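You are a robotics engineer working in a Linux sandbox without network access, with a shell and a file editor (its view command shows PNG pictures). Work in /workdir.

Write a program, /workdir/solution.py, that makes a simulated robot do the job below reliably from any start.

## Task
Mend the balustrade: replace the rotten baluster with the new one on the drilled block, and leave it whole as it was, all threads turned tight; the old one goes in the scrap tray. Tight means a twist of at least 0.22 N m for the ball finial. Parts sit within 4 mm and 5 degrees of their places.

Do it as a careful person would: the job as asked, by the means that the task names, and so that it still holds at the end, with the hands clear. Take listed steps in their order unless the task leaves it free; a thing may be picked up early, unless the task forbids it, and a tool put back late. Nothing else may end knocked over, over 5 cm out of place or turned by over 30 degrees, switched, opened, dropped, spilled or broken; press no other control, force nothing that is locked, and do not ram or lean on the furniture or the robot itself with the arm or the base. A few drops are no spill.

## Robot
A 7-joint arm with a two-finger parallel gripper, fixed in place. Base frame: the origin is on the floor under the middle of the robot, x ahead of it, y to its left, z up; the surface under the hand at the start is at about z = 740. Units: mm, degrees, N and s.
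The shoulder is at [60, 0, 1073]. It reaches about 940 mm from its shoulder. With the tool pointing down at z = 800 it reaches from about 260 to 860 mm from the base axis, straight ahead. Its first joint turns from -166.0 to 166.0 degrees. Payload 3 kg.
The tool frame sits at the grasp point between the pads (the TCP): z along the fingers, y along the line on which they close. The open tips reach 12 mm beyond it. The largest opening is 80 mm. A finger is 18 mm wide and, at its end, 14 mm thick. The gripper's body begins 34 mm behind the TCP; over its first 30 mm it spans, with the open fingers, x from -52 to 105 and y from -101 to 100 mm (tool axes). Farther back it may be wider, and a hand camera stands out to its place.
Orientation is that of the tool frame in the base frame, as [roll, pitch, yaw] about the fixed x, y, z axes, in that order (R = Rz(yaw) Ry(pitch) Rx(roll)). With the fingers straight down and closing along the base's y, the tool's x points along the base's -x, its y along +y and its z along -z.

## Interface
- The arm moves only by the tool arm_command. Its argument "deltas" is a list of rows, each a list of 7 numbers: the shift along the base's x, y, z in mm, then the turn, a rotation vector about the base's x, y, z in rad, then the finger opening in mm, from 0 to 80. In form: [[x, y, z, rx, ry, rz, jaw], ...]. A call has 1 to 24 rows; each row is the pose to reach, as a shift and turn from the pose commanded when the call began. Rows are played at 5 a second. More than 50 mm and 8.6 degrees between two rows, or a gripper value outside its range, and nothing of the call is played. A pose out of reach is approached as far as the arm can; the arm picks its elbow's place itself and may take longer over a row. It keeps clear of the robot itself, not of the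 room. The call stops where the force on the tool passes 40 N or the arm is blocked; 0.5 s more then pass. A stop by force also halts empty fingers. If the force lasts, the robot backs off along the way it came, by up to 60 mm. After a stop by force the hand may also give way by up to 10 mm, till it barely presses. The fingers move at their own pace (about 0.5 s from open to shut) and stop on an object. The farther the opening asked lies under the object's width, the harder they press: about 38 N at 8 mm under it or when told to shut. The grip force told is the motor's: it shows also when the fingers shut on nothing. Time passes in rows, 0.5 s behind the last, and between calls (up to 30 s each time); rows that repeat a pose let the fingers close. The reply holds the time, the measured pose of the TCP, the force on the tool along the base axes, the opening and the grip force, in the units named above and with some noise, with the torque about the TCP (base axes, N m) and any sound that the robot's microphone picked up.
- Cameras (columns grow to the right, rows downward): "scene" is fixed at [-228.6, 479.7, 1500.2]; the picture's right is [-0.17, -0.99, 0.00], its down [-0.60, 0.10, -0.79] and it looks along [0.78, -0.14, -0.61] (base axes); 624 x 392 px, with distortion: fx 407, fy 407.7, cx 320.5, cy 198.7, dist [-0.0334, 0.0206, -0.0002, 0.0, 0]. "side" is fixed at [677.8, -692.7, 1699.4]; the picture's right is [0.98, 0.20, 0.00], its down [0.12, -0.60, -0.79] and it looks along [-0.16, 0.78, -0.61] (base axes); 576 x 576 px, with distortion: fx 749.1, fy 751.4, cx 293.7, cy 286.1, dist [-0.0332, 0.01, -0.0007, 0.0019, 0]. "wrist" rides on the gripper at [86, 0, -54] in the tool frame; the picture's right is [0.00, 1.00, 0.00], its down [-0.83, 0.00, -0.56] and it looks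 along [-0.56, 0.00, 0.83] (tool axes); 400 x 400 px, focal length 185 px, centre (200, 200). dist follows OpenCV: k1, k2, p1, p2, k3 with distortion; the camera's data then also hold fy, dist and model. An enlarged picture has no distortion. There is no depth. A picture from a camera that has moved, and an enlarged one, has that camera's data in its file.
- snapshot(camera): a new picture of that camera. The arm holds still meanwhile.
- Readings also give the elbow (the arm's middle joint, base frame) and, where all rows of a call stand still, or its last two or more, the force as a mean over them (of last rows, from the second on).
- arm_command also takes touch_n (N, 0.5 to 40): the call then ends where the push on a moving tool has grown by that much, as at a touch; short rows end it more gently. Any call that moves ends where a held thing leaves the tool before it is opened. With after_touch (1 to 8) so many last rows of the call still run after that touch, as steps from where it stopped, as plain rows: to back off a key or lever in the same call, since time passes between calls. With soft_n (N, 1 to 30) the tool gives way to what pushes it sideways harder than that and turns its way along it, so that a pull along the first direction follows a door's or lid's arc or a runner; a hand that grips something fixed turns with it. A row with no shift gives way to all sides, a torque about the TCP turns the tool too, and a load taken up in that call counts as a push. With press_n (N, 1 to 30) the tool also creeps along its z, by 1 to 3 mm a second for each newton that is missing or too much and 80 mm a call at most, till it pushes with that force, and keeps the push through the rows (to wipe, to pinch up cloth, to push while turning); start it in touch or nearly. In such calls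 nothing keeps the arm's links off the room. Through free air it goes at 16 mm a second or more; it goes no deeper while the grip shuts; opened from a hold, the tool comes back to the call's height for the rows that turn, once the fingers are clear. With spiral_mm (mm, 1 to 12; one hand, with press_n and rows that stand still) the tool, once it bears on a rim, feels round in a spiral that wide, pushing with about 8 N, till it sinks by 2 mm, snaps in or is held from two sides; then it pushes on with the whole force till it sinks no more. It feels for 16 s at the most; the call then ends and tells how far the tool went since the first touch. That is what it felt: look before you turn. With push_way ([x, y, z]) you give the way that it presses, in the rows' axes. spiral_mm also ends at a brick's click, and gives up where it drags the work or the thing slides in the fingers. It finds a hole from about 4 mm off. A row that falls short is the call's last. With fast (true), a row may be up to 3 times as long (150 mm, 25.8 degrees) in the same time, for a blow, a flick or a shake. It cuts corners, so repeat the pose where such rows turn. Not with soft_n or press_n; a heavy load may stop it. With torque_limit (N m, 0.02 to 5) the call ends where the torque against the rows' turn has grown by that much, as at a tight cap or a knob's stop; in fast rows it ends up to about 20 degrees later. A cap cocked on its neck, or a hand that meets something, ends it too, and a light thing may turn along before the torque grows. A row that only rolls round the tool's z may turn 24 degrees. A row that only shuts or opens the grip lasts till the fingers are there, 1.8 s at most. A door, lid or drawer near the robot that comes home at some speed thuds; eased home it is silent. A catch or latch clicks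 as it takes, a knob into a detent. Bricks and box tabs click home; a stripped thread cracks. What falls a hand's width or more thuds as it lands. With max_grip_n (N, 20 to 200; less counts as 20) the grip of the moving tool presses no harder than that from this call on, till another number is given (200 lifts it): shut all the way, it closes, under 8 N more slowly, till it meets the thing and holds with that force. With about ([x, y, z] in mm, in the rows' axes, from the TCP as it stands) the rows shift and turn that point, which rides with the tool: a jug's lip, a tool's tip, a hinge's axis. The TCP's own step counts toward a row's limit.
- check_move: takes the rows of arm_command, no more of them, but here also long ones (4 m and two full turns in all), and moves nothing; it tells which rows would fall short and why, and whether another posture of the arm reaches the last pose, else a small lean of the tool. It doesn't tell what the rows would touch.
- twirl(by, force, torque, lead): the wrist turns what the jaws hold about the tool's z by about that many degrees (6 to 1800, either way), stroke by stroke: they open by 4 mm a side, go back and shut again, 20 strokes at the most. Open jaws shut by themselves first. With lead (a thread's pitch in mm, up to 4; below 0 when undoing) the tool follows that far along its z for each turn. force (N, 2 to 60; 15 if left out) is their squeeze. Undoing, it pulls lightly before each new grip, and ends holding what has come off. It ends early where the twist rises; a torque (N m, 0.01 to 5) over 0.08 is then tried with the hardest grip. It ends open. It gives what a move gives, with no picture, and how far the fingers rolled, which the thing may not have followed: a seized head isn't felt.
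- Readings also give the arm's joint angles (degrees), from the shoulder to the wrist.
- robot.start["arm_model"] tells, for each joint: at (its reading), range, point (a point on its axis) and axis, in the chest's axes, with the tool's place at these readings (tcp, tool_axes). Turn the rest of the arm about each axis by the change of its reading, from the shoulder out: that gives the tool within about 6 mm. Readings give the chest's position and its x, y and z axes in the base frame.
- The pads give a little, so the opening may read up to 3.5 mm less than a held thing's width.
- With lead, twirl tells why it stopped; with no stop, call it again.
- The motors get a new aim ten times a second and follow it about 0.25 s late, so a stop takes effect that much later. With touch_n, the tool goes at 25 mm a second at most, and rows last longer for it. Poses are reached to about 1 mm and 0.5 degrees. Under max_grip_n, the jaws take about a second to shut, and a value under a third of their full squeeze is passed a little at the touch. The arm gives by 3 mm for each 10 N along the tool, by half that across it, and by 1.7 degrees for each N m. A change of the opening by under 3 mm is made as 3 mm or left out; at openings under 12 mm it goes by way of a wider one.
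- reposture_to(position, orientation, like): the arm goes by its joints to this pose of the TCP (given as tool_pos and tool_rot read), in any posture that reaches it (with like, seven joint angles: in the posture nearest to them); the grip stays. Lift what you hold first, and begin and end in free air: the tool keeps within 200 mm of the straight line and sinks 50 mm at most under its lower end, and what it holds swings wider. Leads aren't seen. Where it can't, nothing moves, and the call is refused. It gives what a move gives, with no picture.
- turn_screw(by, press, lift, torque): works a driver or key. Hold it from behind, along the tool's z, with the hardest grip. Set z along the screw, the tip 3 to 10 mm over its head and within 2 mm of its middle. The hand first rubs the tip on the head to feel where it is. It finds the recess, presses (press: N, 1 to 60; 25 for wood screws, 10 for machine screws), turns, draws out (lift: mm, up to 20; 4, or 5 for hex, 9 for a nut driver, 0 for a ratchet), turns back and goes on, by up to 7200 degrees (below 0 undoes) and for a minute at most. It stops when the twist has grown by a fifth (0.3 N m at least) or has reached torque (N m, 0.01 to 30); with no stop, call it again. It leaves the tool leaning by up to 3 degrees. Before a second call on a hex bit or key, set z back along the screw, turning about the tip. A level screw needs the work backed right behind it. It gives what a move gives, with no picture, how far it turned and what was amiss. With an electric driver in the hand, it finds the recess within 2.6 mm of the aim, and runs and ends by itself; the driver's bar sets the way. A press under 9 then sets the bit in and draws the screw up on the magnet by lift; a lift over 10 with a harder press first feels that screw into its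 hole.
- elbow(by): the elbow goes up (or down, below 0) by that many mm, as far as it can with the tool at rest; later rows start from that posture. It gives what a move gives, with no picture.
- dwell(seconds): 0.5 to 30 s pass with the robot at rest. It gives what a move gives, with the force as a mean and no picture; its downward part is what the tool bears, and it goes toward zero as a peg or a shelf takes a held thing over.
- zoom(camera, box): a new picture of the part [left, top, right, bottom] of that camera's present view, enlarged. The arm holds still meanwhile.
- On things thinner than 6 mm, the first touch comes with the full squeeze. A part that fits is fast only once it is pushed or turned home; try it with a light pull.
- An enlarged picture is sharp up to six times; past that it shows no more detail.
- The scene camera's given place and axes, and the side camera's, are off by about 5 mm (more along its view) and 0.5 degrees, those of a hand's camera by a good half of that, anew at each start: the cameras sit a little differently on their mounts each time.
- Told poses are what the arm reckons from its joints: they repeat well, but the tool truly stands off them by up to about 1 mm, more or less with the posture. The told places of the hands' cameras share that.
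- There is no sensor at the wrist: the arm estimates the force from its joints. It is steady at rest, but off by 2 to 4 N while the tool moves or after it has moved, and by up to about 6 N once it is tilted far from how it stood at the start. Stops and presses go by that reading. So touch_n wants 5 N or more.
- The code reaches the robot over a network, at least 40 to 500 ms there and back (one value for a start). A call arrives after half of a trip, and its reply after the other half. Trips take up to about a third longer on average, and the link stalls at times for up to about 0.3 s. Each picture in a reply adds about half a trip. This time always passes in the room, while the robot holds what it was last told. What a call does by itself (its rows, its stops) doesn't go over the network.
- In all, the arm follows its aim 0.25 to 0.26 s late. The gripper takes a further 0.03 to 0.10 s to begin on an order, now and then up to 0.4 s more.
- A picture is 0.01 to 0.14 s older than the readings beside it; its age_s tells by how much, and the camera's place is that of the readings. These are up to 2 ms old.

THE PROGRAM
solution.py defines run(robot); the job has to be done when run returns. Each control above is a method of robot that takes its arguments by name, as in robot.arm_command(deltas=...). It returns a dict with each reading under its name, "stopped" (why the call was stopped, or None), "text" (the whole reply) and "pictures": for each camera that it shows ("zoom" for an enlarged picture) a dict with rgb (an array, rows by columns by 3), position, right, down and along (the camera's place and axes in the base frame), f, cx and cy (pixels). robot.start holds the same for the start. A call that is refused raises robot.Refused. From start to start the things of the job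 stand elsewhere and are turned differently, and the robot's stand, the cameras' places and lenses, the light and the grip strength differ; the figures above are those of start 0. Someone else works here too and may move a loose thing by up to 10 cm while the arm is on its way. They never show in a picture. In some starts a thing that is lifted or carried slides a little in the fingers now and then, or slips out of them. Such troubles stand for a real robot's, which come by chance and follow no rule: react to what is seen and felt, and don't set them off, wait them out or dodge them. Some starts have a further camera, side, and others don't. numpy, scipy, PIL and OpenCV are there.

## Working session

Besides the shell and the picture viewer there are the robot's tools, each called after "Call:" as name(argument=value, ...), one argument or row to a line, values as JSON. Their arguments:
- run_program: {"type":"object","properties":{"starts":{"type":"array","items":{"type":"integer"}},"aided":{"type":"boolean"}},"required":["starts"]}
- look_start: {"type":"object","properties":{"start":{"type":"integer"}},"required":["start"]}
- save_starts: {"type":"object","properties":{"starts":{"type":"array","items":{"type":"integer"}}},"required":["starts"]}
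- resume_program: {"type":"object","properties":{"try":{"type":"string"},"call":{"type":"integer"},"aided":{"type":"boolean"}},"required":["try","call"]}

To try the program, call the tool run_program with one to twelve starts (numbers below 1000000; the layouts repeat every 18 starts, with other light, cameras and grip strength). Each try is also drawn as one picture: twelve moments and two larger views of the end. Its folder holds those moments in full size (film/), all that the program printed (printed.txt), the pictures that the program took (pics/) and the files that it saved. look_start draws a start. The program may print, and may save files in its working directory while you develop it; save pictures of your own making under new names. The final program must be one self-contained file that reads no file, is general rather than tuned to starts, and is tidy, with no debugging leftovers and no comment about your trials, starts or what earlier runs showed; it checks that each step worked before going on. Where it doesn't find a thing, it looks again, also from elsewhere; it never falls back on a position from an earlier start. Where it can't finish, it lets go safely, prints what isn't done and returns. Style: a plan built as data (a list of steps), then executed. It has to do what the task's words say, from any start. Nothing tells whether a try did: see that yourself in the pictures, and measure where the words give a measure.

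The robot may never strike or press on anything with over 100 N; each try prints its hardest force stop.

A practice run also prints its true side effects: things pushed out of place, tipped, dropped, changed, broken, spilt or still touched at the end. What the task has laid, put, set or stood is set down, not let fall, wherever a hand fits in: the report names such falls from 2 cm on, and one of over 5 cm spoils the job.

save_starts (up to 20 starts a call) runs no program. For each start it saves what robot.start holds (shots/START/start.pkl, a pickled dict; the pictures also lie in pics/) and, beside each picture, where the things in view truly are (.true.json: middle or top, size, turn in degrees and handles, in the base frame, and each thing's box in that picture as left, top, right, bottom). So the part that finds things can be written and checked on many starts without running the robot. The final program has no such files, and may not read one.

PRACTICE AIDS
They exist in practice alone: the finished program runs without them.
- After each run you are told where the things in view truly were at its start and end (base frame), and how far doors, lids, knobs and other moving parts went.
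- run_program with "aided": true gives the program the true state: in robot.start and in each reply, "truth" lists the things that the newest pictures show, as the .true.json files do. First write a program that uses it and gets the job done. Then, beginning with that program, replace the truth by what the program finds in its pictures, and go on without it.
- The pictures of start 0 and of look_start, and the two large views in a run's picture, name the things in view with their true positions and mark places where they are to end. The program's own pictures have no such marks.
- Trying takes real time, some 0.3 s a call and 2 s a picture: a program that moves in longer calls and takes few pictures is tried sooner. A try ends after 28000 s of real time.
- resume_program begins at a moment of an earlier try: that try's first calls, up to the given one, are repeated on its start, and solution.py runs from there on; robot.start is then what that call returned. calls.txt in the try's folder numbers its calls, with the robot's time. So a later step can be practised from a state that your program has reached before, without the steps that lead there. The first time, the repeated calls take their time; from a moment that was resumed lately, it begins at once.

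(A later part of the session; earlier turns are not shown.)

```bash
cd /workdir && cat src/70_skills.py
```

```text
# ---------------------------------------------------------------- handling the parts

LEANS = (0, 10, 17, 22, 27)
LYING_LEANS = (0, 12, 24, -22, -44)     # the hand just clears the bench at the extremes
RAKE = 65.0                             # how far a part is drawn along the bench in one go


class Handling(Workplace):
    """Taking parts up, setting them down and putting them in their seats."""

    def lean_for(self, *points):
        """The least lean of the tool at which the arm reaches these points."""
        return min(LEANS, key=lambda lean: lean + sum(Pose(p, azimuth(p), lean).strain() for p in points))

    def facing(self, yaw):
        """A small merit for a yaw at which the camera sees the balusters side by side."""
        return 6 * abs(heading(yaw) @ self.sill.axes[:, 1])

    def grips(self, part, leans=(0,)):
        """The poses in which the fingers can take a part."""
        point = part.grip_point()
        if not part.kind.round:
            return [Pose.of(point, part.axes @ yawed(flip) @ TOOL_DOWN) for flip in (0, 180)]
        if not part.lies():
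            return [Pose(point, azimuth(point) + twist, lean) for twist in range(-100, 191, 10) for lean in leans]
        if part.kind is FINIAL:     # by its ball, or end to end
            ways = [(1, 0, side, lean) for side in (0, -30, 30, 180, 150, 210) for lean in LYING_LEANS]
            ways += [(1, -5.5, side, lean) for side in (90, -90) for lean in LYING_LEANS]
        else:                       # near either end, the fingers tipped towards its middle
            ways = [(end, part.kind.grip, side, lean) for end in (1, -1) for side in (0, 180) for lean in LYING_LEANS
                    if lean * heading(side)[0] >= 0 and end * part.axes[2, 2] > -0.15]
        return [Pose(part.world(end * height * UP), wrap(bearing(-end * part.axes[:, 2]) + side, azimuth(point) + 45),
                     lean).backed(6.5) for end, height, side, lean in ways]

    def reach_for(self, part, grips, bonus=lambda pose: 0.0):
        """Bring the open fingers round a part, in the best of the poses that grips() gives for it."""
        arm = self.arm

        def nearest(grip):
            return min(grips(), key=lambda pose: np.linalg.norm(np.r_[pose.angles - grip.angles,
                                                                      pose.position - grip.position]))

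        for _ in range(5):
            points, arm.jaw = self.obstacles([part]), part.opening()
            merit, (grip,) = self.choose([(self.worth(pose, points) + bonus(pose), [pose]) for pose in grips()])
            if merit < -90:
                raise Trouble(f"the {part.name} is out of reach")
            lookout = grip.backed(65) if part.kind.round else grip.shifted(150 * UP + 50 * grip.axes[:, 0])
            self.travel(lookout.within_reach())
            if self.locate(part):
                continue
            grip = nearest(grip)
            self.hop(grip.backed(42))
            if not arm.feel(grip, 8) and self.confirm([self.eyes.close_up([part])], [part], (2, 2, 0.5, *LEVEL, 1)):
                arm.move(nearest(grip))
                return
            arm.move(grip.backed(42))
        raise Trouble(f"the fingers did not get round the {part.name}")

    def shut_on(self, part, **options):
        self.arm.set_jaw(part.kind.width - 9.5, **options)
        if not -3.5 < self.arm.opening - part.kind.width < 3.5 + part.opening() - part.kind.opening:
            raise Trouble(f"the fingers did not get hold of the {part.name}")

    def lift(self, part):
        """Draw the gripped part up and out of its seat."""
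        tool = self.arm.tool
        across = tool.axes[:, 1]
        if part.kind is BALUSTER and part.local(tool.position)[2] < 0:
            part.axes = part.axes @ tipped(180)
        if abs(part.axes[:, 2] @ across) < 0.7:
            part.origin = part.origin - (part.grip_point() - tool.position) @ across * across
        self.arm.pick_up(part)
        base, part.base = part.base, None
        if base and not part.kind.round and part.tilt() > 1:
            self.level(part)
        if not self.arm.pull(14 + (part.kind.depth if base else 0)):
            self.give_up(part, "does not come away")

    def level(self, rail):
        """Raise the low end of a held rail that is cocked on the studs."""
        aim, rotation = self.arm.aim, swing(rail.axes[:, 2], UP)
        pivot = max(rail.world([(x, 0, 0) for x in STUD_X]), key=lambda end: end[2])
        self.arm.feel(Pose.of(pivot + rotation @ (aim.position - pivot), rotation @ aim.axes, aim.yaw), 20)

    def give_up(self, part, why):
        """Let go of a part that is stuck; how it sits then has to be found out."""
        self.arm.lost = part
        self.release(part)
        raise Trouble(f"the {part.name} {why}")

    def ease(self, part, points):
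        """How well the fingers can take a part as it lies; a rail on its edge they cannot."""
        if part.is_on_edge():
            return -math.inf
        return min(15, max(self.worth(pose, points, part.opening()) for pose in self.grips(part)))

    def rakes(self, part, way, points):
        """Poses with the shut fingertips behind or on a lying part, to draw it along way; each with its merit."""
        body = part.fill(5)
        run = (body - part.origin) @ part.long_axis()
        for offset in (0, -0.3, 0.3, -0.6, 0.6):
            section = body[np.abs(run - offset * run.max()) < 15]
            middle = section.mean(0)
            back = middle * [1, 1, 0] + ((section - middle) @ way).min() * way
            height = max(self.sill.origin[2] + 19, section[:, 2].max() - 5)
            for behind, side, lean in itertools.product((18, 9, 0, -9), (0, 180), LYING_LEANS):
                if lean * heading(side)[0] <= 0:
                    point = back - behind * way + height * UP
                    pose = Pose(point, wrap(bearing(way) + side, azimuth(point) + 45), lean)
                    end = pose.shifted(RAKE * way)
                    worth = min(8, self.worth(pose, points, 0), self.worth(end, points, 0))
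                    yield worth + 0.4 * behind - 10 * abs(offset) - 0.1 * abs(lean), [pose, end]

    def rake_out(self, part):
        """Draw a hemmed-in part to where it can be gripped; that also tips a rail over which stands on its edge."""
        arm = self.arm
        for _ in range(4):
            points, options = self.obstacles([part]), []
            ease = self.ease(part, points)
            for side in (-1, 1) if ease < -25 else ():
                way, there = side * unit(np.cross(UP, part.long_axis())), copy.copy(part)
                there.put(part.origin + RAKE * way, part.axes)
                if not part.kind.round:
                    there.put(there.origin * [1, 1, 0] + (BENCH_Z + part.kind.height()) * UP, yawed(part.yaw()))
                later, room = self.ease(there, points), there.kind.hull.distance(there.local(points)).min()
                if later > ease + 5:
                    options += [(merit + 0.3 * later + min(room, 0), poses)
                                for merit, poses in self.rakes(part, way, points) if merit > -25]
            if not options:
                return
            start, end = self.choose(options)[1]
            arm.jaw = 0
            self.travel(start.shifted(45 * UP))
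            arm.feel(start, 6)
            arm.feel(end.at_height(max(end.position[2], arm.aim.position[2] - 3)), 16)
            arm.move(arm.aim.shifted(45 * UP))
            arm.jaw = 80
            self.find_anew(part)

    def take(self, part, leans=(0,), bonus=lambda pose: 0.0):
        if not part.base and (part.lies() or not part.kind.round):
            self.rake_out(part)
        if part.is_on_edge():
            raise Trouble(f"the {part.name} does not lie flat")
        self.reach_for(part, lambda: self.grips(part, leans), bonus)
        self.shut_on(part, max_grip_n=200)
        self.lift(part)

    def check_hold(self):
        """Look how the held part lies in the fingers now: it may have slid down or swung."""
        part = self.arm.held
        if fit_held(self.eyes.close_up([part]), part, self.things, self.arm.tool.axes) < GOOD_FIT:
            raise Trouble(f"the {part.name} does not lie in the fingers as it should")
        self.arm.take_hold(part)

    def release(self, part):
        self.arm.let_go(part.opening())
        self.arm.move(self.arm.aim.backed(45), step=12)

    def resting_pose(self, part, place, yaw):
        """The pose that has the held part on place: upright, or nearly, if the hand has room for that; else lying."""
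        upright = self.arm.pose_for(place, yaw)
        tilt = np.clip(upright.lean, -56, 30) - upright.lean
        if abs(upright.lean) > 40 if part.kind is BALUSTER else abs(tilt) > 20 or abs(upright.roll) > 12:
            return self.arm.pose_lying(place, yaw)
        return self.arm.pose_for(place + part.kind.height(tilt) * UP, yaw, tilt)

    def free_places(self, part, reserved, twists):
        """Free places on the bench for a part, as merit, place and the tool's yaw; the roomy ones come first."""
        bench, hull, others = self.bench, part.kind.hull, self.besides([part])
        room = np.minimum(bench.room, bench.distance_to(others + reserved))
        tall = [thing for thing in others if thing.fill(999)[:, 2].max() > BENCH_Z + 100]
        elbow_room = np.minimum(bench.distance_to(tall), bench.distance_from(bench.height >= 100) + 60)
        places = bench.grid[::2, ::2][room[::2, ::2] > 30]
        places = places[np.abs(np.linalg.norm((places - SHOULDER)[:, :2], axis=1) - 560) < 190]
        sides = np.array([azimuth(place) for place in places])
        length = {FINIAL: 0.0, BALUSTER: TIP_Z}.get(part.kind, hull.high[0] - hull.high[1] / 2)
        spine, options = np.linspace(-length, length, 23)[:, None, None], []
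        for twist in twists:
            ways = np.array([heading(side + twist) for side in sides]).reshape(-1, 3)
            margins = room[bench.cells(places + spine * ways)].min(0) - hull.high[1]
            merits = (np.minimum(margins, 50) + 0.25 * np.minimum(elbow_room[bench.cells(places)], 210)
                      - 0.02 * np.linalg.norm(places - self.sill.origin, axis=1))
            options += [(merits[k], places[k], sides[k] + twist) for k in np.flatnonzero(margins > 12)]
        if not options:
            raise Trouble(f"there is no room on the bench for the {part.name}")
        spread = np.random.default_rng(0).uniform(0, 12, len(options))
        return [options[k] for k in np.argsort([-option[0] for option in options] - spread)[:300]]

    def spot_for_rail(self, rail, reserved):
        """A stand-in for a rail at the place on the bench that would suit it best."""
        points, best = self.obstacles([rail]), (-math.inf, None)
        for merit, place, yaw in self.free_places(rail, reserved, range(-90, 181, 10)):
            spot = rail.at(place + rail.kind.height() * UP, yawed(yaw))
            pose = Pose(spot.origin + rail.kind.grip * UP, yaw)
            if merit + 40 - pose.strain() > best[0]:
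                best = max(best, (merit + self.worth(pose, points, rail.kind.opening), spot), key=lambda b: b[0])
        return best[1]

    def parking(self, part):
        """Where to put the held part, and the tool's yaw there. That leaves room for the rails still to come off."""
        arm, points, reserved, options = self.arm, self.obstacles([]), [], []
        for rail in self.things:
            if rail.base is self.sill and not rail.kind.round and self.parts["new baluster"].base is not self.sill:
                reserved.append(self.spot_for_rail(rail, reserved))
        outward = 5 < arm.pose_for(part.origin, 0).lean < 28
        twists = range(-40, 41, 20) if outward else range(-90, 181, 30 if part.kind.round else 10)
        for merit, place, yaw in self.free_places(part, reserved, twists):
            pose = self.resting_pose(part, place, yaw)
            if options and merit + 40 - pose.strain() < max(option[0] for option in options) - 5:
                continue
            worth, there = self.worth(pose, points, part.opening()), copy.copy(part)
            there.put(*arm.carried(pose))
            if there.tilt() > 45:
                worth = min(worth, max(self.worth(grip, points) for grip in self.grips(there) if there.is_righted_by(grip)))
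            options.append((merit + worth, [pose], place, yaw))
        return self.choose(options)[2:]

    def set_down(self, part):
        """Put the held part on a free place on the bench."""
        arm = self.arm
        for _ in range(3):
            place, yaw = self.parking(part)
            self.travel(self.resting_pose(part, place, yaw).shifted(55 * UP))
            self.check_hold()
            pose = self.resting_pose(part, place, yaw)
            arm.move(pose.shifted(50 * UP))
            arm.feel(pose.shifted(-2 * UP), 6)
            if arm.tool.position[2] < pose.position[2] + 3.5:
                part.put(*arm.carried(arm.tool.at_height(pose.position[2])))
                if not part.lies():
                    part.axes = swing(part.axes[:, 2], UP) @ part.axes
                return self.release(part)
            self.bench.room[self.bench.distance_to([part]) < 20] = 0
            arm.move(arm.aim.shifted(50 * UP))
        raise Trouble(f"the {part.name} could not be set down")

    def sight_guides(self, part, lookout):
        """From lookout(), find exactly where the studs or the socket for the held part are."""
        for _ in range(4):
            self.travel(lookout().within_reach())
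            if self.locate(self.sill):
                continue
            guides = Body("guides", part.guides(), *self.sill.pose(), tint="grey")
            spread = (1.5, 1.5, 0.2, 0, 0, 0 if part.kind.round else 0.5)
            if fit([self.eyes.close_up([guides])], [guides], self.things, spread) > GOOD_FIT - 0.15:
                move_together(self.group(self.sill), self.sill.origin, guides.origin - self.sill.origin,
                              guides.axes @ self.sill.axes.T)
            return
        raise Trouble("the balustrade does not stay in its place")

    def hover(self, origin, yaw):
        """Bring the held part exactly to origin."""
        self.hop(self.arm.pose_for(origin, yaw))
        self.check_hold()
        pose = self.arm.pose_for(origin, yaw)
        self.arm.move(pose, angle_step=4)
        error = (pose.position - self.arm.tool.position) * [1, 1, 0]
        if np.linalg.norm(error) > 0.4:
            self.arm.move(pose.shifted(error))

    def seat_yaw(self, part):
        """The tool's yaw for putting the held baluster or rail in its place."""
        arm, home = self.arm, self.sill.world(part.home)
        if part.kind.round:
            points = self.obstacles([])
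            poses = [arm.pose_for(home, yaw) for yaw in self.socket_yaws(home)]
            return self.choose([(self.facing(pose.yaw) + self.worth(pose, points, part.kind.opening),
                                 [pose.shifted(40 * UP), pose]) for pose in poses])[1][0].yaw
        yaw = arm.tool.yaw + self.sill.yaw() - part.yaw()
        yaws = [wrap(yaw + flip, azimuth(home) + 45) for flip in (0, 180)]
        return yaws[0] if arm.pose_for(home, yaws[0]).strain() <= arm.pose_for(home, yaws[1]).strain() + 20 else yaws[1]

    def socket_yaws(self, home):
        return wrap(self.sill.yaw() + np.arange(0, 360, 10), azimuth(home) + 45)

    def enter(self, part, rim):
        """Lower the held part 6 mm past the height where it meets its guides. Returns whether it took them all."""
        arm = self.arm
        goal = arm.aim.shifted((rim - 6 - part.origin[2]) * UP)
        poses = arm.aim.line_to(goal.shifted(7 * UP), 3.0)
        for k in range(1, 19):
            sway = 0.0 if part.kind.round else 1.3 * min(1, (18 - k) / 3)
            poses.append(Pose(goal.position + sway * heading(60 * k) + 7 * (1 - k / 18) * UP,
                              goal.yaw + 0.3 * sway * math.sin(k / 2), goal.lean, goal.roll))
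        arm.play(poses, touch_n=12)
        self.check_hold()
        ends = part.world([(0, 0, 0)] if part.kind.round else [(x, 0, 0) for x in STUD_X])
        return ends[:, 2].max() < rim - 2.7

    def seat(self, part):
        """Lower the held baluster or rail into its place on the sill, and let go of it."""
        arm, depth = self.arm, part.kind.depth

        def lookout():
            pose = arm.pose_for(self.sill.world(part.home) + (depth + 25) * UP, self.seat_yaw(part))
            if part.kind.round:
                return pose
            crosswise = pose.yaw + (90 if pose.yaw < azimuth(pose.position) + 45 else -90)
            return Pose(pose.position + 70 * UP + 40 * heading(crosswise), crosswise)

        for offset in (0, 0, 1.5, -1.5):
            self.sight_guides(part, lookout)
            home = self.sill.world(part.home + [offset, 0, 0])
            self.hover(home + (depth + 7) * UP, arm.aim.yaw if part.kind.round else self.seat_yaw(part))
            start = arm.aim
            if self.enter(part, home[2] + depth):
                arm.feel(start.shifted(-(depth + 8.5) * UP), 8)
                if part.origin[2] < home[2] + 3.5:
                    part.set_on(self.sill, part.home)
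                    return self.release(part)
            if not arm.pull(start.position[2] - arm.aim.position[2]):
                self.give_up(part, "is stuck")
        raise Trouble(f"the {part.name} did not go into its place")

    def laying_path(self, part, way, slope):
        """Poses that set the held baluster's foot down at one end of the tray and lower its head to the other."""
        along = way * self.tray.axes[:, 1]
        yaw = wrap(bearing(along * np.sign(slope)), azimuth(self.tray.origin) + 45)
        if slope == 90:
            return [self.arm.pose_lying(self.tray.world((0, 0, TRAY_FLOOR + z)), yaw) for z in (12, 6, 2, -1)]
        foot = self.tray.world((0, 0, TRAY_FLOOR + 2)) + 76 * along
        tip = (part.world(-TIP_Z * UP) - self.arm.tool.position) @ self.arm.tool.axes
        length, lean = math.hypot(tip[0], tip[2]), slope - math.degrees(math.atan2(-tip[0], tip[2]))
        rises = np.linspace(math.radians(90 - abs(slope)), math.asin(29 / length), 12)
        return [Pose(foot + length * (math.sin(rise) * UP - math.cos(rise) * along), yaw, lean)
                for rise, lean in zip(rises, np.linspace(lean, math.copysign(24, slope), 12))]

    def lay_in_tray(self, part):
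        """Lay the held baluster down in the tray; in a light grip it swivels as its foot touches."""
        arm = self.arm
        self.look_from_above(self.tray.origin, 440)
        self.locate(self.tray)
        self.check_hold()
        for _ in range(4):
            points, options = self.obstacles([self.tray]), []
            crosswise = abs(arm.pose_for(part.origin, 0).lean) > 45
            for way, slope in itertools.product((1, -1), (90,) if crosswise else (-40, 40, -30, 30)):
                path = self.laying_path(part, way, slope)
                options.append((min(self.worth(pose, points) for pose in path[::-3]), path, way, slope))
            _, path, way, slope = self.choose(options)
            self.travel(path[0].shifted(45 * UP))
            if not self.locate(self.tray):
                break
        self.check_hold()
        path = self.laying_path(part, way, slope)
        arm.feel(path[0].shifted(6 * UP), 10)
        arm.set_jaw(arm.jaw, max_grip_n=20)
        arm.play(path, touch_n=14)
        if arm.tool.position[2] > path[-1].position[2] + 12:
            raise Trouble(f"the {part.name} did not go down into the tray")
        part.put(self.tray.world((0, 0, TRAY_FLOOR + 13)), swing(UP, -way * self.tray.axes[:, 1]))
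        self.release(part)


# ---------------------------------------------------------------- the threads

FREE_AFTER = 360 * THREAD_DEPTH / THREAD_PITCH      # degrees of turn from tight to free
TIGHT = 0.22                                        # N m
# The twist is read with noise: the fewer the readings, the higher their mean has to be to prove a finial tight.
FIRM_TWISTS = ((2, TIGHT + 0.26), (6, TIGHT + 0.1), (40, TIGHT + 0.04))


class Threading(Handling):
    """Turning the finials off and on, stroke by stroke, about the upright through the ball."""

    def stroke_range(self, finial):
        """The tool's lean, and the least and greatest yaw of a stroke, at the finial's stud."""
        ball = self.sill.world(finial.home)
        points, side, choices = self.obstacles(self.group(self.sill)), azimuth(ball), []
        for lean in LEANS:
            yaws = side + (np.arange(-80, 81, 5) if lean else np.arange(-100, 191, 5))
            poses = [Pose(ball + 10 * UP, yaw, lean) for yaw in yaws]
            runs, _ = ndimage.label([pose.stretch() <= MAX_STRETCH and self.gaps(pose, points)[:4].min() > 0
                                     for pose in poses])
            if runs.any():
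                run = yaws[runs == 1 + np.argmax(np.bincount(runs)[1:])]
                choices.append((min(np.ptp(run), 120 if lean else 300) - lean, lean, run[0], run[-1]))
        if not choices or max(choices)[3] - max(choices)[2] < 30:
            raise Trouble(f"the {finial.name} is out of reach")
        return max(choices)[1:]

    def thread_height(self, finial):
        """Where the ball of a finial on its stud is, going by how far it is undone."""
        return self.sill.world(finial.home)[2] + THREAD_PITCH * np.clip(finial.slack, 0, FREE_AFTER) / 360

    def grip_ball(self, finial, yaw, lean):
        self.reach_for(finial, lambda: [Pose(finial.origin * [1, 1, 0] + self.thread_height(finial) * UP, yaw, lean)])

    def stroke(self, finial, yaw, step=22.0, **options):
        """Turn the tool to this yaw about the finial's axis; shut fingers take the finial along its thread."""
        arm = self.arm
        start, slack, shut = arm.aim, finial.slack, arm.jaw < finial.kind.width
        finial.slack = slack + shut * (yaw - start.yaw)
        goal = Pose(finial.origin * [1, 1, 0] + self.thread_height(finial) * UP, yaw, start.lean)
        stopped = arm.play(start.line_to(goal, 5.0, min(step, 8.4 if abs(goal.lean) > 0.5 else 22)), **options)
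        finial.slack = slack + shut * (arm.aim.yaw - start.yaw)
        finial.origin = finial.origin * [1, 1, 0] + self.thread_height(finial) * UP
        return stopped

    def comes_away(self):
        """Pull lightly on the gripped finial: does it follow?"""
        arm = self.arm
        start, height, force = arm.aim, arm.tool.position[2], arm.force[2]
        arm.move(start.shifted(3.2 * UP))
        follows = arm.tool.position[2] > height + 1.5 and arm.force[2] > min(force, 0) - 3.5
        arm.move(start)
        return follows

    def unscrew(self, finial):
        """Turn a finial off its stud and lift it."""
        arm = self.arm
        lean, low, high = self.stroke_range(finial)
        self.grip_ball(finial, low, lean)
        while finial.slack < 2.5 * FREE_AFTER:
            self.shut_on(finial, max_grip_n=200)
            if self.stroke(finial, high):
                raise Trouble(f"the {finial.name} does not turn")
            if finial.slack > FREE_AFTER + 200 and self.comes_away():
                finial.slack = FREE_AFTER
                return self.lift(finial)
            arm.set_jaw(finial.kind.opening)
            self.stroke(finial, low)
        raise Trouble(f"the {finial.name} does not come off")

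    def stand_up(self, finial):
        """Bring a lying finial onto its foot. If it lies awkwardly for that, it is laid out in a free place first."""
        for _ in range(4):
            if not finial.lies():
                return
            self.take(finial, bonus=lambda grip: 38.0 * finial.is_righted_by(grip))
            self.set_down(finial)
            self.find_anew(finial)
        raise Trouble(f"the {finial.name} does not stand")

    def fetch(self, finial, lean):
        """Take a finial up at the lean that its stud needs. One that is hemmed in goes to a freer place first."""
        for leans in (LEANS, LEANS, [lean]):
            self.stand_up(finial)
            self.take(finial, leans, lambda pose: 30.0 * (pose.lean == lean))
            if abs(self.arm.pose_for(finial.origin, 0).lean - lean) < 3 or len(leans) == 1:
                return
            self.set_down(finial)

    def start_thread(self, finial, low, high):
        """Set the held finial on its stud and give it a first stroke."""
        arm = self.arm
        for _ in range(4):
            self.sight_guides(finial, lambda: arm.pose_for(self.sill.world(finial.home) + 35 * UP, high))
            top = self.sill.world(finial.home) + THREAD_DEPTH * UP
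            self.hover(top + 8 * UP, high)
            arm.feel(arm.aim.shifted(-9.5 * UP), 8)
            if finial.origin[2] < top[2] + 3:
                ball = top - 1.5 * UP
                count = math.ceil((high - low) / 8)
                arm.play([arm.pose_for(ball - THREAD_PITCH * (high - yaw) / 360 * UP, yaw)
                          for yaw in np.linspace(high, low, count + 1)])
                arm.move(arm.aim.shifted(1.5 * UP))
                if not self.comes_away():
                    arm.let_go(finial.kind.opening)
                    finial.slack = FREE_AFTER - (high - low)
                    finial.set_on(self.sill, finial.home + THREAD_PITCH * finial.slack / 360 * UP)
                    return
            arm.move(arm.aim.shifted(20 * UP))
        raise Trouble(f"the {finial.name} does not take the thread")

    def tighten(self, finial, lean, low, high):
        """Turn a finial that sits on its thread home: fast at first, then step by step till the twist is there."""
        arm, idle, twists, give_up_at = self.arm, [], [0.0] * 40, min(finial.slack, 0) - 1000
        self.grip_ball(finial, high, lean)
        while True:
            idle, firm = idle[-3:] + [arm.twist], False
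            self.shut_on(finial, max_grip_n=200)
            if finial.slack > 130:
                self.stroke(finial, max(low, high - finial.slack + 120), torque_limit=0.3)
            while arm.aim.yaw > low + 3 and not firm:
                self.stroke(finial, max(low, arm.aim.yaw - (4 if max(twists[-2:]) > 0.2 else 12)))
                twists.append(arm.twist - np.mean(idle))
                firm = any(np.mean(twists[-count:]) > twist for count, twist in FIRM_TWISTS)
            arm.set_jaw(finial.kind.opening)
            if firm and np.mean(twists[-3:]) - (arm.twist - np.mean(idle)) > TIGHT:
                finial.slack = 0.0
                finial.set_on(self.sill, finial.home)
                return self.release(finial)
            if finial.slack < give_up_at:
                raise Trouble(f"the {finial.name} does not get tight")
            idle.append(arm.twist)
            self.stroke(finial, high)
```

```bash
cd /workdir && cat src/30_vision.py src/40_search.py
```

```text
# ---------------------------------------------------------------- pictures

def ramp(values, low, high):
    return np.clip((values - low) / (high - low), 0, 1).astype(np.float32)


def log_colours(rgb):
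    """Brightness, warmth and yellowness; a change of light only shifts the first."""
    r, g, b = np.log(rgb).transpose(2, 0, 1)
    return np.dstack([(r + g + b) / 3, r - g, g - b])


class Camera:
    """How far a camera truly sits from its told place, in its own axes, and how it renders the bench."""

    def __init__(self):
        self.shift, self.rotation, self.bench_colour = np.zeros(3), np.eye(3), None

    def learn_bench(self, views):
        """The bench top is the large bluish green surface in front of the robot."""
        x, y = np.meshgrid(np.arange(-200, 1000, 10.0), np.arange(-900, 900, 10.0))
        plane = np.dstack([x, y, np.full_like(x, BENCH_Z)])
        near = np.abs(np.hypot(x, y) - 675) < 325
        colours = np.vstack([v.sample(v.colour, v.project(plane)[0])[near & v.shows(plane)] for v in views])
        colours = colours[colours[:, 0] <= np.percentile(colours[:, 0], 85)]
        middle = np.median(colours[colours[:, 1] <= np.percentile(colours[:, 1], 15)], axis=0)
        for _ in range(5):
            middle = np.median(colours[(np.abs(colours - middle) < [0.8, 0.07, 0.1]).all(1)], axis=0)
        self.bench_colour = middle


class View:
    """One picture with its camera."""

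    def __init__(self, picture, camera, hand):
        self.camera, self.hand, self.tints = camera, hand, {}
        self.told_eye = vec(*picture["position"])
        self.told_axes = Rotation.from_matrix(np.array([picture[k] for k in ("right", "down", "along")]).T).as_matrix()
        self.f, self.centre = float(picture["f"]), vec(picture["cx"], picture["cy"]) - 0.5
        self.rgb = np.ascontiguousarray(picture["rgb"], np.uint8)
        if picture.get("dist") is not None:
            lens, plain = (np.array([[self.f, 0, self.centre[0]], [0, fy, self.centre[1]], [0, 0, 1]])
                           for fy in (picture.get("fy", self.f), self.f))
            self.rgb = cv2.undistort(self.rgb, lens, np.array(picture["dist"], float), None, plain)
        rgb = self.rgb.astype(np.float32)
        self.colour = log_colours(cv2.GaussianBlur(rgb + 10, (0, 0), 0.8))
        self.relief = 1.2 * cv2.GaussianBlur(log_colours(rgb + 30), (0, 0), 0.8)    # keeps dark edges in place
        self.size = vec(self.rgb.shape[1], self.rgb.shape[0])

    @property
    def eye(self):
        return self.told_eye + self.told_axes @ self.camera.shift

    @property
    def axes(self):
        return self.told_axes @ self.camera.rotation

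    def project(self, points):
        local = (points - self.eye) @ self.axes
        depth = np.maximum(local[..., 2], 1e-3)
        return self.centre + self.f * local[..., :2] / depth[..., None], depth

    def shows(self, points, margin=2):
        pixels, depth = self.project(points)
        return (depth > 20) & np.all((pixels > margin) & (pixels < self.size - 1 - margin), -1)

    def sample(self, image, pixels):
        return cv2.remap(image, pixels.astype(np.float32), None, cv2.INTER_LINEAR, borderMode=cv2.BORDER_REPLICATE)

    def tint(self, name):
        """For each pixel, from 0 to 1, how much it looks like bench, wood, red plastic or grey wood."""
        if not self.tints:
            light, warm, yellow = (self.colour - self.camera.bench_colour).transpose(2, 0, 1)
            red = ramp(warm - yellow, 0.36, 0.5) * ramp(warm, 0.35, 0.5)
            bench = self.bench_mask(light, warm, yellow)
            self.tints = {"bench": bench, "red": red, "wood": ramp(warm, 0.15, 0.36) * (1 - red),
                          "grey": ramp(warm, 0.4, 0.2) * (1 - bench)}
        return self.tints[name]

    def bench_mask(self, light, warm, yellow):
        """Plainly green pixels, and the worn patches that join them without a sharp edge."""
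        calm = cv2.GaussianBlur(warm + 0.12 * np.maximum(light, 0), (0, 0), 1.2)
        loose = (calm < 0.22) & (np.abs(yellow - 0.02) < 0.12) & (light > -1.0) & (self.clear_of([]) > 0)
        plain = ndimage.binary_opening(loose & (calm < 0.1), np.ones((3, 3)))
        patches, count = ndimage.label(loose & (ndimage.gaussian_gradient_magnitude(light, 0.8) < 0.035))
        green = np.r_[0, ndimage.mean(plain, patches, np.arange(1, count + 1))] > 0.5
        return cv2.morphologyEx((plain | green[patches]).astype(np.float32), cv2.MORPH_CLOSE, np.ones((3, 3)))

    def clear_of(self, bodies):
        """0 where the gripper or one of the bodies covers the picture, 1 elsewhere."""
        mask = np.ones(self.rgb.shape[:2], np.float32)
        for body in bodies + self.hand:
            for solid in body.solids:
                pixels, depth = self.project(body.world(solid.fill(15)))
                if (depth > 10).any():
                    cv2.fillConvexPoly(mask, cv2.convexHull(pixels[depth > 10].astype(np.int32)), 0)
        return mask

    def tint_at(self, name, points, clear):
        """A tint at a grid of points, and where the picture shows them."""
        pixels = self.project(points)[0]
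        seen = self.shows(points) * self.sample(clear, pixels)
        return self.sample(self.tint(name), pixels) * seen, seen

    def outline(self, bodies, others):
        """The samples of the bodies' edges that this picture should show."""
        eye = self.eye
        spacing = max(2.0, 7 * np.linalg.norm(bodies[0].origin - eye) / self.f)
        rows = np.vstack([body.edges(eye, spacing) for body in bodies])
        rows = rows[self.shows(rows[:, :3], 4)]
        for body in bodies + others + self.hand:
            if len(rows):
                rows = rows[~body.blocks(rows[:, :3], eye)]
        return rows


class EdgeSearch:
    """How strong the picture's edges are across each sample of a model's outline."""

    STEPS = 48

    def __init__(self, view, rows, body, reach):
        points, self.weight = rows[:, :3], rows[:, 6]
        pixels, depth = view.project(points)
        tangent = view.project(points + 0.1 * rows[:, 3:6])[0] - pixels
        tangent /= np.linalg.norm(tangent, axis=1, keepdims=True) + 1e-9
        normal = tangent[:, ::-1] * [1, -1]
        pixel = depth / view.f
        self.noise = np.hypot(0.15, 0.45 * pixel)
        self.step = np.maximum(reach / self.STEPS, pixel / 3)
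        offsets = np.arange(-self.STEPS, self.STEPS + 1) * (self.step / pixel)[:, None]
        across = pixels[:, None] + offsets[..., None] * normal[:, None]
        gap = np.maximum(1.0, self.step / pixel)[:, None, None] * normal[:, None]
        change = sum(view.sample(view.relief, across + gap + k * tangent[:, None])
                     - view.sample(view.relief, across - gap + k * tangent[:, None]) for k in (-2, 0, 2)) / 3
        self.strength = np.linalg.norm(change * [1.0, 1.6, 1.0], axis=2)
        if body.tint == "wood":     # lines drawn on the bench are no edges of it
            self.strength *= 1 - np.minimum(*(view.sample(view.tint("bench"), across + k * gap) for k in (-4, 4)))

        local = (points - view.eye) @ view.axes
        by_local = np.c_[normal, -(normal * local[:, :2]).sum(1) / local[:, 2]]
        by_world = by_local @ view.axes.T
        self.by_body = np.c_[by_world, np.cross(points - body.origin, by_world)]
        self.by_camera = -np.c_[by_local, np.cross(local, by_local)]

    def peaks(self, count=4):
        """The strongest edges across each sample: their offsets in mm and how much they count."""
        s = self.strength
        height = np.where((s[:, 1:-1] > s[:, :-2]) & (s[:, 1:-1] >= s[:, 2:]), s[:, 1:-1], 0)
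        index = np.argsort(-height, axis=1)[:, :count]
        before, top, after = (np.take_along_axis(s, index + k, 1) for k in range(3))
        between = np.clip(0.5 * (before - after) / np.minimum(before - 2 * top + after, -1e-9), -1, 1)
        height = np.take_along_axis(height, index, 1)
        return (index + 1 + between - self.STEPS) * self.step[:, None], height ** 2 / (height ** 2 + 0.06 ** 2)

    def score(self, changes):
        """For each change of pose, how well the outline would lie on edges."""
        worth = ndimage.maximum_filter1d(self.strength / (self.strength + 0.12), 5, axis=1)
        worth -= worth.mean(1, keepdims=True)
        keep = np.arange(0, len(worth), 1 + len(worth) // 250)
        index = np.rint(changes @ self.by_body[keep].T / self.step[keep]).astype(int) + self.STEPS
        return (worth[keep, np.clip(index, 0, 2 * self.STEPS)] * self.weight[keep]).sum(1)


def fit(views, bodies, others, spread, axes=np.eye(3), camera=None):
    """Move the bodies together until their outlines lie on the edges in the pictures.

    spread is how far the pose may be off: mm along the axes, then degrees about them. With camera,
    that camera's seat is corrected too. Returns the share of the outline that was seen, counted
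    for the direction in which it holds the bodies worst.
    """
    lead, others = bodies[0], [b for b in others if b not in bodies]
    sigma = np.r_[spread[:3], np.radians(spread[3:]), (3.0,) * 3, (0.006,) * 3] + 1e-7
    if camera is None:
        sigma[6:] = 1e-7
    frame = np.kron(np.eye(2), axes)
    extent = np.linalg.norm(lead.fill(200) - lead.origin, axis=1).max()
    widest = max(3.0, 1.3 * (sigma[:3].max() + extent * sigma[3:6].max()))
    total = np.zeros(12)
    for stage, reach in enumerate((widest, min(widest, 5.0), 3.0, 2.0)):
        outlines = [(view, view.outline(bodies, others)) for view in views]
        searches = [EdgeSearch(view, rows, lead, reach) for view, rows in outlines if len(rows) > 5]
        if not searches:
            return 0.0
        change = np.zeros(12)
        if stage == 0:
            random, width = np.random.default_rng(0), sigma[:6]
            for _ in range(4):
                tried = change[:6] + np.vstack([np.zeros(6), random.uniform(-1, 1, (2500, 6))]) * width
                change[:6] = tried[np.argmax(sum(s.score(tried @ frame.T) for s in searches))]
                width = width * 0.45
        slopes = np.vstack([np.c_[s.by_body @ frame, s.by_camera * (camera is not None)] for s in searches])
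        offsets, worth = (np.vstack(x) for x in zip(*(s.peaks() for s in searches)))
        noise, weight = (np.concatenate([getattr(s, k) for s in searches]) for k in ("noise", "weight"))
        for blur in np.geomspace(reach / 3, reach / 12, 8):
            miss = offsets - (slopes @ change)[:, None]
            share = worth * np.exp(-0.5 * miss ** 2 / (blur ** 2 + 2 * noise[:, None] ** 2))
            share /= share.sum(1, keepdims=True) + 0.15
            w = 0.2 * weight / noise ** 2
            normal = (slopes.T * (w * share.sum(1))) @ slopes + np.diag(sigma ** -2.0)
            pull = slopes.T @ (w * (share * offsets).sum(1)) - total / sigma ** 2
            change = sigma * np.linalg.solve(normal * np.outer(sigma, sigma), pull * sigma)
        total += change
        motion = frame @ change[:6]
        move_together(bodies, lead.origin.copy(), motion[:3], turn(motion[3:]))
        if camera is not None:
            camera.shift = camera.shift + camera.rotation @ change[6:9]
            camera.rotation = camera.rotation @ turn(change[9:])
    on_edge = ((np.abs(miss) < 0.3 + 2 * noise[:, None]) & (worth > 0.3)).any(1)
    holds = weight[:, None] * (slopes[:, :3] @ axes.T @ lead.axes) ** 2
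    return min(on_edge @ weight / (weight.sum() + 3), ((on_edge @ holds + 4) / (holds.sum(0) + 5)).min())


def level_grid(middle, reach, cell, z):
    """Points at height z on a square grid about middle; the first index runs along x."""
    steps = np.arange(-round(reach / cell), round(reach / cell) + 1) * cell
    x, y = np.meshgrid(middle[0] + steps, middle[1] + steps, indexing="ij")
    return np.dstack([x, y, np.full_like(x, z)])


def likely_places(views, bodies, others, reach, turns, count):
    """Shifts and turns on the level that put the bodies on their tint, and their surroundings off it."""
    lead, random, cell = bodies[0], np.random.default_rng(0), 5.0 if reach > 200 else 3.0
    inside = np.vstack([body.fill(7) for body in bodies if body.tint == lead.tint]) - lead.origin
    around = inside[random.integers(len(inside), size=2000)] + [15 * heading(a) for a in random.uniform(0, 360, 2000)]
    around = around[cKDTree(inside).query(around)[0] > 11][:80]
    points = np.vstack([inside[random.integers(len(inside), size=120)], around])
    weights = np.r_[np.full(120, 1 / 120), np.full(len(around), -0.7 / len(around))]
    heights = np.round((lead.origin[2] + points[:, 2]) / 8) * 8
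    rim, half = int(np.hypot(points[:, 0], points[:, 1]).max() / cell) + 2, round(reach / cell)
    hiding = [body for body in others if not isinstance(body.solids[0], Pan)]
    levels, masks = {}, [cv2.erode(view.clear_of(hiding), np.ones((5, 5))) for view in views]
    for z in set(heights):
        grid = level_grid(lead.origin, (half + rim) * cell, cell, z)
        tint, seen = np.sum([view.tint_at(lead.tint, grid, mask) for view, mask in zip(views, masks)], axis=0)
        levels[z] = ((tint + 0.06) / (seen + 0.3)).astype(np.float32)
    scores = np.zeros((len(turns), 2 * half + 1, 2 * half + 1), np.float32)
    for score, angle in zip(scores, turns):
        corners = np.rint(points @ yawed(angle).T / cell).astype(int) + rim
        for (i, j, _), z, weight in zip(corners, heights, weights):
            score += np.float32(weight) * levels[z][i:i + 2 * half + 1, j:j + 2 * half + 1]
    away = np.linalg.norm((level_grid(lead.origin, half * cell, cell, 0) - SHOULDER)[..., :2], axis=2)
    scores[:, (away < 200) | (away > 1000)] = -1
    places, apart = [], round(20 / cell)
    for _ in range(count):
        k, i, j = np.unravel_index(np.argmax(scores), scores.shape)
        places.append((float(scores[k, i, j]), vec(i - half, j - half, 0) * cell, turns[k]))
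        scores[max(k - 2, 0):k + 3, max(i - apart, 0):i + apart + 1, max(j - apart, 0):j + apart + 1] = -1
    return [place for place in places if place[0] > max(0.15, 0.6 * places[0][0])]


def tint_share(views, body, others, name):
    """How much of what the pictures show of a body has this tint."""
    total = np.array([0.0, 3.0])
    for view in views:
        points = body.fill(6)
        points = points[::1 + len(points) // 300]
        for other in others:
            points = points[~other.blocks(points, view.eye)] if other is not body else points
        if len(points):
            inner = view.clear_of([]) * cv2.erode(view.clear_of([]) - view.clear_of([body]), np.ones((3, 3)))
            total += np.sum(view.tint_at(name, points[None], inner), axis=(1, 2))
    return total[0] / total[1]


def search(views, bodies, others, reach, turns, count=5):
    """Put the bodies where they match the pictures best. Returns the share of their outline seen there."""
    start = [body.pose() for body in bodies]
    best = (0.0, 0.0, start)
    for score, shift, angle in likely_places(views, bodies, others, reach, turns, count):
        move_together(bodies, start[0][0], shift, yawed(angle))
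        seen = fit(views, bodies, others, (8, 8, 0, 0, 0, 6 if len(turns) > 1 else 0))
        best = max(best, (seen + score, seen, [body.pose() for body in bodies]), key=lambda b: b[0])
        for body, pose in zip(bodies, start):
            body.put(*pose)
    for body, pose in zip(bodies, best[2]):
        body.put(*pose)
    return best[1]


def fit_held(view, part, others, tool_axes):
    """Fit a part that may have slid down between the fingers or swung about their line. Returns the share seen."""
    (origin, axes), line, found = part.pose(), tool_axes[:, 1], []
    for swung in (0, -4, 4, -14, 14, -28, 28):
        for slid, play in ((0, 1), (3, 2), (7, 2), (11, 2), (15, 2), (20, 3)):
            part.put(origin - slid * UP, turn(math.radians(swung) * line) @ axes)
            seen = fit([view], [part], others, (1 + play, 0.5, play, 0.3, play + abs(swung) / 4, 0.3), tool_axes)
            change = (np.linalg.norm(part.origin - origin) + 0.5 * angle_between(part.axes[:, 2], axes[:, 2])
                      + 10 * angle_between(part.axes @ axes.T @ line, line))
            found.append((seen + 0.5 * tint_share([view], part, [], part.tint) - 0.004 * change, seen, part.pose()))
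        _, seen, pose = max(found, key=lambda entry: entry[0])
        if seen > 0.75 and swung > 0:
            break
    part.put(*pose)
    return seen


class Bench:
    """Where the bench top is free, and how high the things on it stand that have no model."""

    MIDDLE, REACH, CELL, TALL = vec(250, 0, 0), 850.0, 10.0, 270.0

    def __init__(self, views, known, z):
        self.z = z
        self.grid = level_grid(self.MIDDLE, self.REACH, self.CELL, z)
        # The bright hand tints the picture near it, so that part counts half.
        masks = [(view.clear_of([]) + cv2.erode(view.clear_of([]), np.ones((131, 41)))) / 2 for view in views]
        height = np.full(self.grid.shape[:2], self.TALL)
        for level in np.arange(self.TALL - 15, -1, -15):
            open_air = [view.tint_at("bench", self.grid + level * UP, mask)[0] for view, mask in zip(views, masks)]
            height[np.sum(open_air, axis=0) > 0.9] = level
        patches, _ = ndimage.label(ndimage.binary_opening(height == 0, np.ones((5, 5))))
        large = (np.bincount(patches.ravel()) > 150)[patches] & (patches > 0)
        top = cv2.fillConvexPoly(np.zeros(large.shape, np.uint8), cv2.convexHull(np.argwhere(large)[:, ::-1]), 1) > 0
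        height[self.distance_to(known) < 30] = 0
        height = ndimage.grey_opening(height, 2)
        self.room = self.distance_from(~top | (height > 0))
        radius = np.linalg.norm(self.grid[..., :2] - SHOULDER[:2], axis=2)
        beyond = top[self.cells(SHOULDER + 0.85 * (self.grid - SHOULDER))] & (radius > 760)
        height[(ndimage.distance_transform_edt(top) < 3) & ~beyond | (radius > 1000)] = 0
        self.height = height
        flank = ndimage.minimum_filter(height, 3)
        self.points = np.vstack([(self.grid + level * UP)[(height >= level) & (flank < level + 15)]
                                 for level in np.arange(15, self.TALL + 1, 15)])

    def cells(self, points):
        index = np.rint((points[..., :2] - self.grid[0, 0, :2]) / self.CELL).astype(int)
        return tuple(np.moveaxis(np.clip(index, 0, len(self.grid) - 1), -1, 0))

    def distance_to(self, bodies):
        """For each cell, how far it lies from the ground that the bodies cover."""
        covered = np.zeros(self.grid.shape[:2], bool)
        for body in bodies:
            covered[self.cells(body.fill(7))] = True
        return self.distance_from(covered)

    def distance_from(self, cells):
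        return ndimage.distance_transform_edt(~cells) * self.CELL
```

```bash
cd /workdir && cat dev/drift.sh dev/sum.sh dev/lg.sh dev/ed.py; cat dev/debug.py; ls runs | tail -30
```

```text
for d in /workdir/runs/$1*; do echo -n "$(basename $d): "; grep -v search $d/log.txt | awk '/== /{s=$4} / sill [0-9]+ .*true/{i=index($0,"true ["); t=substr($0,i+6); gsub(/\.0|,|\]| 846/,"",t); if (t!=p) printf "s%s:%s | ", s, t; p=t}'; echo; done
# sum.sh RUNPREFIX : step times and troubles
for d in /workdir/runs/$1*; do echo "$(basename $d): $(grep '== ' $d/log.txt | awk '{printf "%s@%d ", $4, $1}')"; grep '!!' $d/log.txt | cut -c1-150 | head -8; done
# lg.sh RUN [from-step] : compact log
d=$(ls -d /workdir/runs/$1*|head -1); awk -v k="== ${2:-}" 'index($0,k){f=1} f' $d/log.txt | grep -v 'search<' | grep -v 'stroke<' | grep -v 'rate<' | sed -E 's/ Tz [-0-9.]+//; s/ +/ /g; s/\[ /[/g' | cut -c1-${W:-170}
def edit(path, *pairs):
    path='/workdir/src/'+path if '/' not in path else path
    s=open(path).read()
    for a,b in pairs:
        assert s.count(a)==1,(path,a[:80],s.count(a))
        s=s.replace(a,b)
    open(path,'w').write(s)
def between(path,start,end,new):
    path='/workdir/src/'+path
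    s=open(path).read(); assert s.count(start)==1,(start,s.count(start)); i=s.index(start); j=s.index(end,i+1) if end else len(s)
    open(path,'w').write(s[:i]+new+s[j:])


# ======== development logging (not part of the solution)
import pickle, inspect, traceback, os
np.set_printoptions(precision=1, suppress=True, linewidth=200)
_S = dict(clock=0, n=0, calls=0, rec=[], truth=None, log=None, job=None, k=0)
def _log(*a):
    print('%5.1f #%d' % (_S['clock'], _S['calls']), *a, file=_S['log'], flush=True)
def _swivel(r):
    axes = Rotation.from_euler('xyz', r['tool_rot'], degrees=True).as_matrix()
    span = unit(Pose.of(vec(*r['tool_pos']), axes).wrist()[0] - SHOULDER); e = vec(*r['elbow']) - SHOULDER
    side = unit(np.cross(UP, span)); return math.degrees(math.atan2(e @ side, e @ np.cross(span, side)))
class _Robot:
    def __init__(s, r): s.r, s.start, s.Refused = r, r.start, r.Refused
    def __getattr__(s, name):
        def call(**kw):
            r = getattr(s.r, name)(**kw); _S['calls'] += 1
            _S['clock'] = r.get('clock', _S['clock']); _S['truth'] = r.get('truth', _S['truth'])
            if name == 'check_move' and 'short' in r['text']: _log('   check', r['text'][-110:])
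            if 'limit at 40' in (r.get('stopped') or ''): _log('   FORCE', r['stopped'])
            if name == 'reposture_to': _log('   reposture', r['joint angles'], r['stopped'])
            if name == 'arm_command':
                who = [f.function for f in inspect.stack()[3:9] if f.function not in ('_f', 'follow')]
                ex = [l for l in r['text'].split('\n') if l.startswith(('sound', 'heard', 'out of reach')) or 'leant' in l]
                _log('  ', '<'.join(who[:3]), len(kw['deltas']), {k: v for k, v in kw.items() if k != 'deltas'} or '', vec(*r['tool_pos']), 'F', vec(*r['ft_force']), 'Tz', r['torque'][2], 'w', r['gripper_width'], (r['stopped'] or '')[:90], r.get('sound', ''), *ex, 'J', ' '.join('%d' % a for a in r['joint angles']), 'sw %d' % _swivel(r))
            return r
        return call
_view = Eyes.view
def _v(self, name, pic):
    v = _view(self, name, pic); t = self.arm.tool; v.n = _S['n']; _S['n'] += 1
    _S['rec'].append(dict(pic=pic, p=t.position, R=t.axes, w=self.arm.opening, camera=name, truth=_S['truth'])); return v
Eyes.view = _v
_fit = fit
_fits = []
def fit(views, bodies, others, spread, *a, **k):
    before = bodies[0].pose(); who = [f.function for f in inspect.stack()[1:4]]
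    cam = views[0].camera
    entry = dict(views=[v.n for v in views], bodies=[(b.name, *b.pose()) for b in bodies], others=[(b.name, *b.pose()) for b in others if b not in bodies], spread=spread, axes=a, cam=(cam.shift, cam.rotation, cam.bench_colour), who=who, guides=[float(s.origin[0]) if hasattr(s,'origin') else float(s.centre[0]) for s in bodies[0].solids] if bodies[0].name == 'guides' else None)
    r = _fit(views, bodies, others, spread, *a, **k); b = bodies[0]
    if who[0] in ('fit_held', 'search', 'find_rest'): return r
    return _note(views, bodies, entry, who, before, r)
_held = fit_held
def fit_held(view, part, others, axes):
    cam = view.camera; before = part.pose(); who = ['check_hold'] + [f.function for f in inspect.stack()[2:4]]
    entry = dict(views=[view.n], bodies=[(part.name, *before)], others=[(b.name, *b.pose()) for b in others if b is not part], spread=(3,.5,3,.3,3,.3), axes=(axes,), cam=(cam.shift, cam.rotation, cam.bench_colour), who=who, guides=None)
    return _note([view], [part], entry, who, before, _held(view, part, others, axes))
def _note(views, bodies, entry, who, before, r):
    b = bodies[0]
    entry.update(after=[b.pose() for b in bodies], share=r); _fits.append(entry)
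    tr = ''
    if _S['truth']:
        ts = [t for t in _S['truth'] if t.get('centre') and (b.name.split()[-1] in t['name'])]
        if ts:
            t = min(ts, key=lambda t: np.linalg.norm(vec(*t['centre']) - b.origin)); tr = 'true %s %s %s' % (t['centre'], t['yaw'], t.get('tilt'))
    _log('fit%d' % (len(_fits) - 1), '<'.join(who[:2]), 'v%d' % views[-1].n, b.name, len(bodies), '%.2f' % r, b.origin, 'yaw %.1f tilt %.1f' % (b.yaw(), b.tilt()), 'd', b.origin - before[0], tr)
    return r
_KINDS = {k: v for k, v in globals().items() if isinstance(v, Kind)}
class _P(pickle.Pickler):
    def persistent_id(s, o):
        if isinstance(o, _Robot): return 'robot'
        if isinstance(o, View): return 'view'
        if isinstance(o, type) and o.__name__ in globals() and globals()[o.__name__] is o and o.__module__ == Kind.__module__: return 'g:' + o.__name__
        for k, v in _KINDS.items():
            if o is v: return 'g:' + k
            if o is v.solids: return 's:' + k
class _U(pickle.Unpickler):
    def persistent_load(s, i): return _S['robot'] if i == 'robot' else None if i == 'view' else _Job if i == 'g:Job' else globals()[i[2:]] if i[0] == 'g' else globals()[i[2:]].solids
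_Job = Job
def _wrap(k, title, step):
    def f(job, *a):
        _S['job'] = job; _S['k'] = k; _log('==', k, title)
        if k > 1 and not os.path.exists('state%d.pkl' % k):
            globals()['Job'] = _Job
            with open('state%d.pkl' % k, 'wb') as o: _P(o).dump((job, _S['calls']))
        return step(job, *a)
    return f
PLAN = [(t, _wrap(k, t, s), *a) for k, (t, s, *a) in enumerate(PLAN)]
_RESUME = None
_DROPS = []
_LOST = None
_lift = Handling.lift
def _l(self, part):
    key = (part.name, part.base is self.sill); _lift(self, part)
    if _DROPS and _DROPS[0] == 'random':
        rng = _S.setdefault('rng', np.random.default_rng(int(1000 * abs(sum(_S['robot'].start['joint angles']))) + int(_S['robot'].start['pictures']['wrist']['rgb'].sum()))); done = _S.setdefault('done', set())
        p = _DROPS[1].get(part.name.split()[-1], 0) * (1 if key[1] or 'new' in part.name else 0.3)
        if key not in done and rng.uniform() < p: _DROPS.append((part.name, (*rng.uniform(-2, 2, 2), rng.uniform(25, 70)), rng.uniform(-2, 2)))
        done.add(key)
    if _DROPS and _DROPS[0] == 'timed':
        rng = _S.setdefault('rng', np.random.default_rng(int(1000 * abs(sum(_S['robot'].start['joint angles']))) + int(_S['robot'].start['pictures']['wrist']['rgb'].sum()))); done = _S.setdefault('done', set())
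        key = (part.name, _S['k'] > 7); _S['fuse'] = None
        if key not in done and rng.uniform() < _DROPS[1].get(part.name.split()[-1], 0): _S['fuse'] = int(rng.integers(1, 32))
        done.add(key)
    for d in list(_DROPS):
        if isinstance(d, tuple) and d[0] == part.name:
            _DROPS.remove(d); a = self.arm
            a.move(Pose(a.aim.position + vec(*d[1]), a.aim.yaw, a.aim.lean + d[2], a.aim.roll))
            a.held = None; a.lost = part; a.set_jaw(min(80, part.kind.width + 25)); raise Trouble('dropped ' + part.name)
Handling.lift = _l
_follow = Arm.follow
def _f(self, poses):
    if self.held and _S.get('fuse'):
        if _S['fuse'] <= len(poses):
            _follow(self, poses[:_S['fuse']]); _S['fuse'] = None; part = self.lost = self.held; self.held = None
            self.set_jaw(min(80, part.kind.width + 25)); raise Trouble('dropped %s at %s' % (part.name, self.tool.position.round()))
        _S['fuse'] -= len(poses)
    return _follow(self, poses)
Arm.follow = _f
_choose = Workplace.choose
def _c(self, options):
    r = _choose(self, options); _log('   choose', inspect.stack()[1].function, '%.0f' % r[0], r[1][0].angles); return r
Workplace.choose = _c
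_run = run
_print = print
def print(*a, **k):
    if 'file' not in k: _print('%5.1f #%d !!' % (_S['clock'], _S['calls']), *a, file=_S['log'], flush=True)
    _print(*a, **k)
def run(robot):
    _S['log'] = open('log.txt', 'w')
    try:
        _S['robot'] = r = _Robot(robot)
        if _RESUME:
            job, _S['calls'] = _U(open('%s/state%d.pkl' % _RESUME[:2], 'rb')).load()
            job.views = []; job.eyes.first = [job.eyes.snapshot('scene')]; job.arm.pick_lean = 0; job.arm.joints = vec(*robot.start['joint angles'])
            if _LOST:
                a = job.arm; a.read(robot.start, azimuth(vec(*robot.start['tool_pos'])) + 45); a.aim = a.tool; a.jaw = 80; job.parts[_LOST].base = None; job.find_anew(job.parts[_LOST])
            globals()['Job'] = lambda robot: job
            PLAN[:] = PLAN[_RESUME[1]:_RESUME[2]]
        _run(r)
    except Exception: print(traceback.format_exc()[-900:])
    finally: pickle.dump(_S['rec'], open('rec.pkl', 'wb')); pickle.dump(_fits, open('fits.pkl', 'wb')); _S['log'].close()
033_start21
033_start24
033_start28
033_start29
033_start32
034_start19
034_start21
034_start24
034_start28
034_start29
034_start32
035_start19
036_start21
037_start32
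037_start37
037_start46
037_start47
037_start48
037_start50
038_start37
039_start38
039_start39
039_start40
039_start41
039_start42
039_start43
040_start39
041_start40
042_start43
043_start32
```

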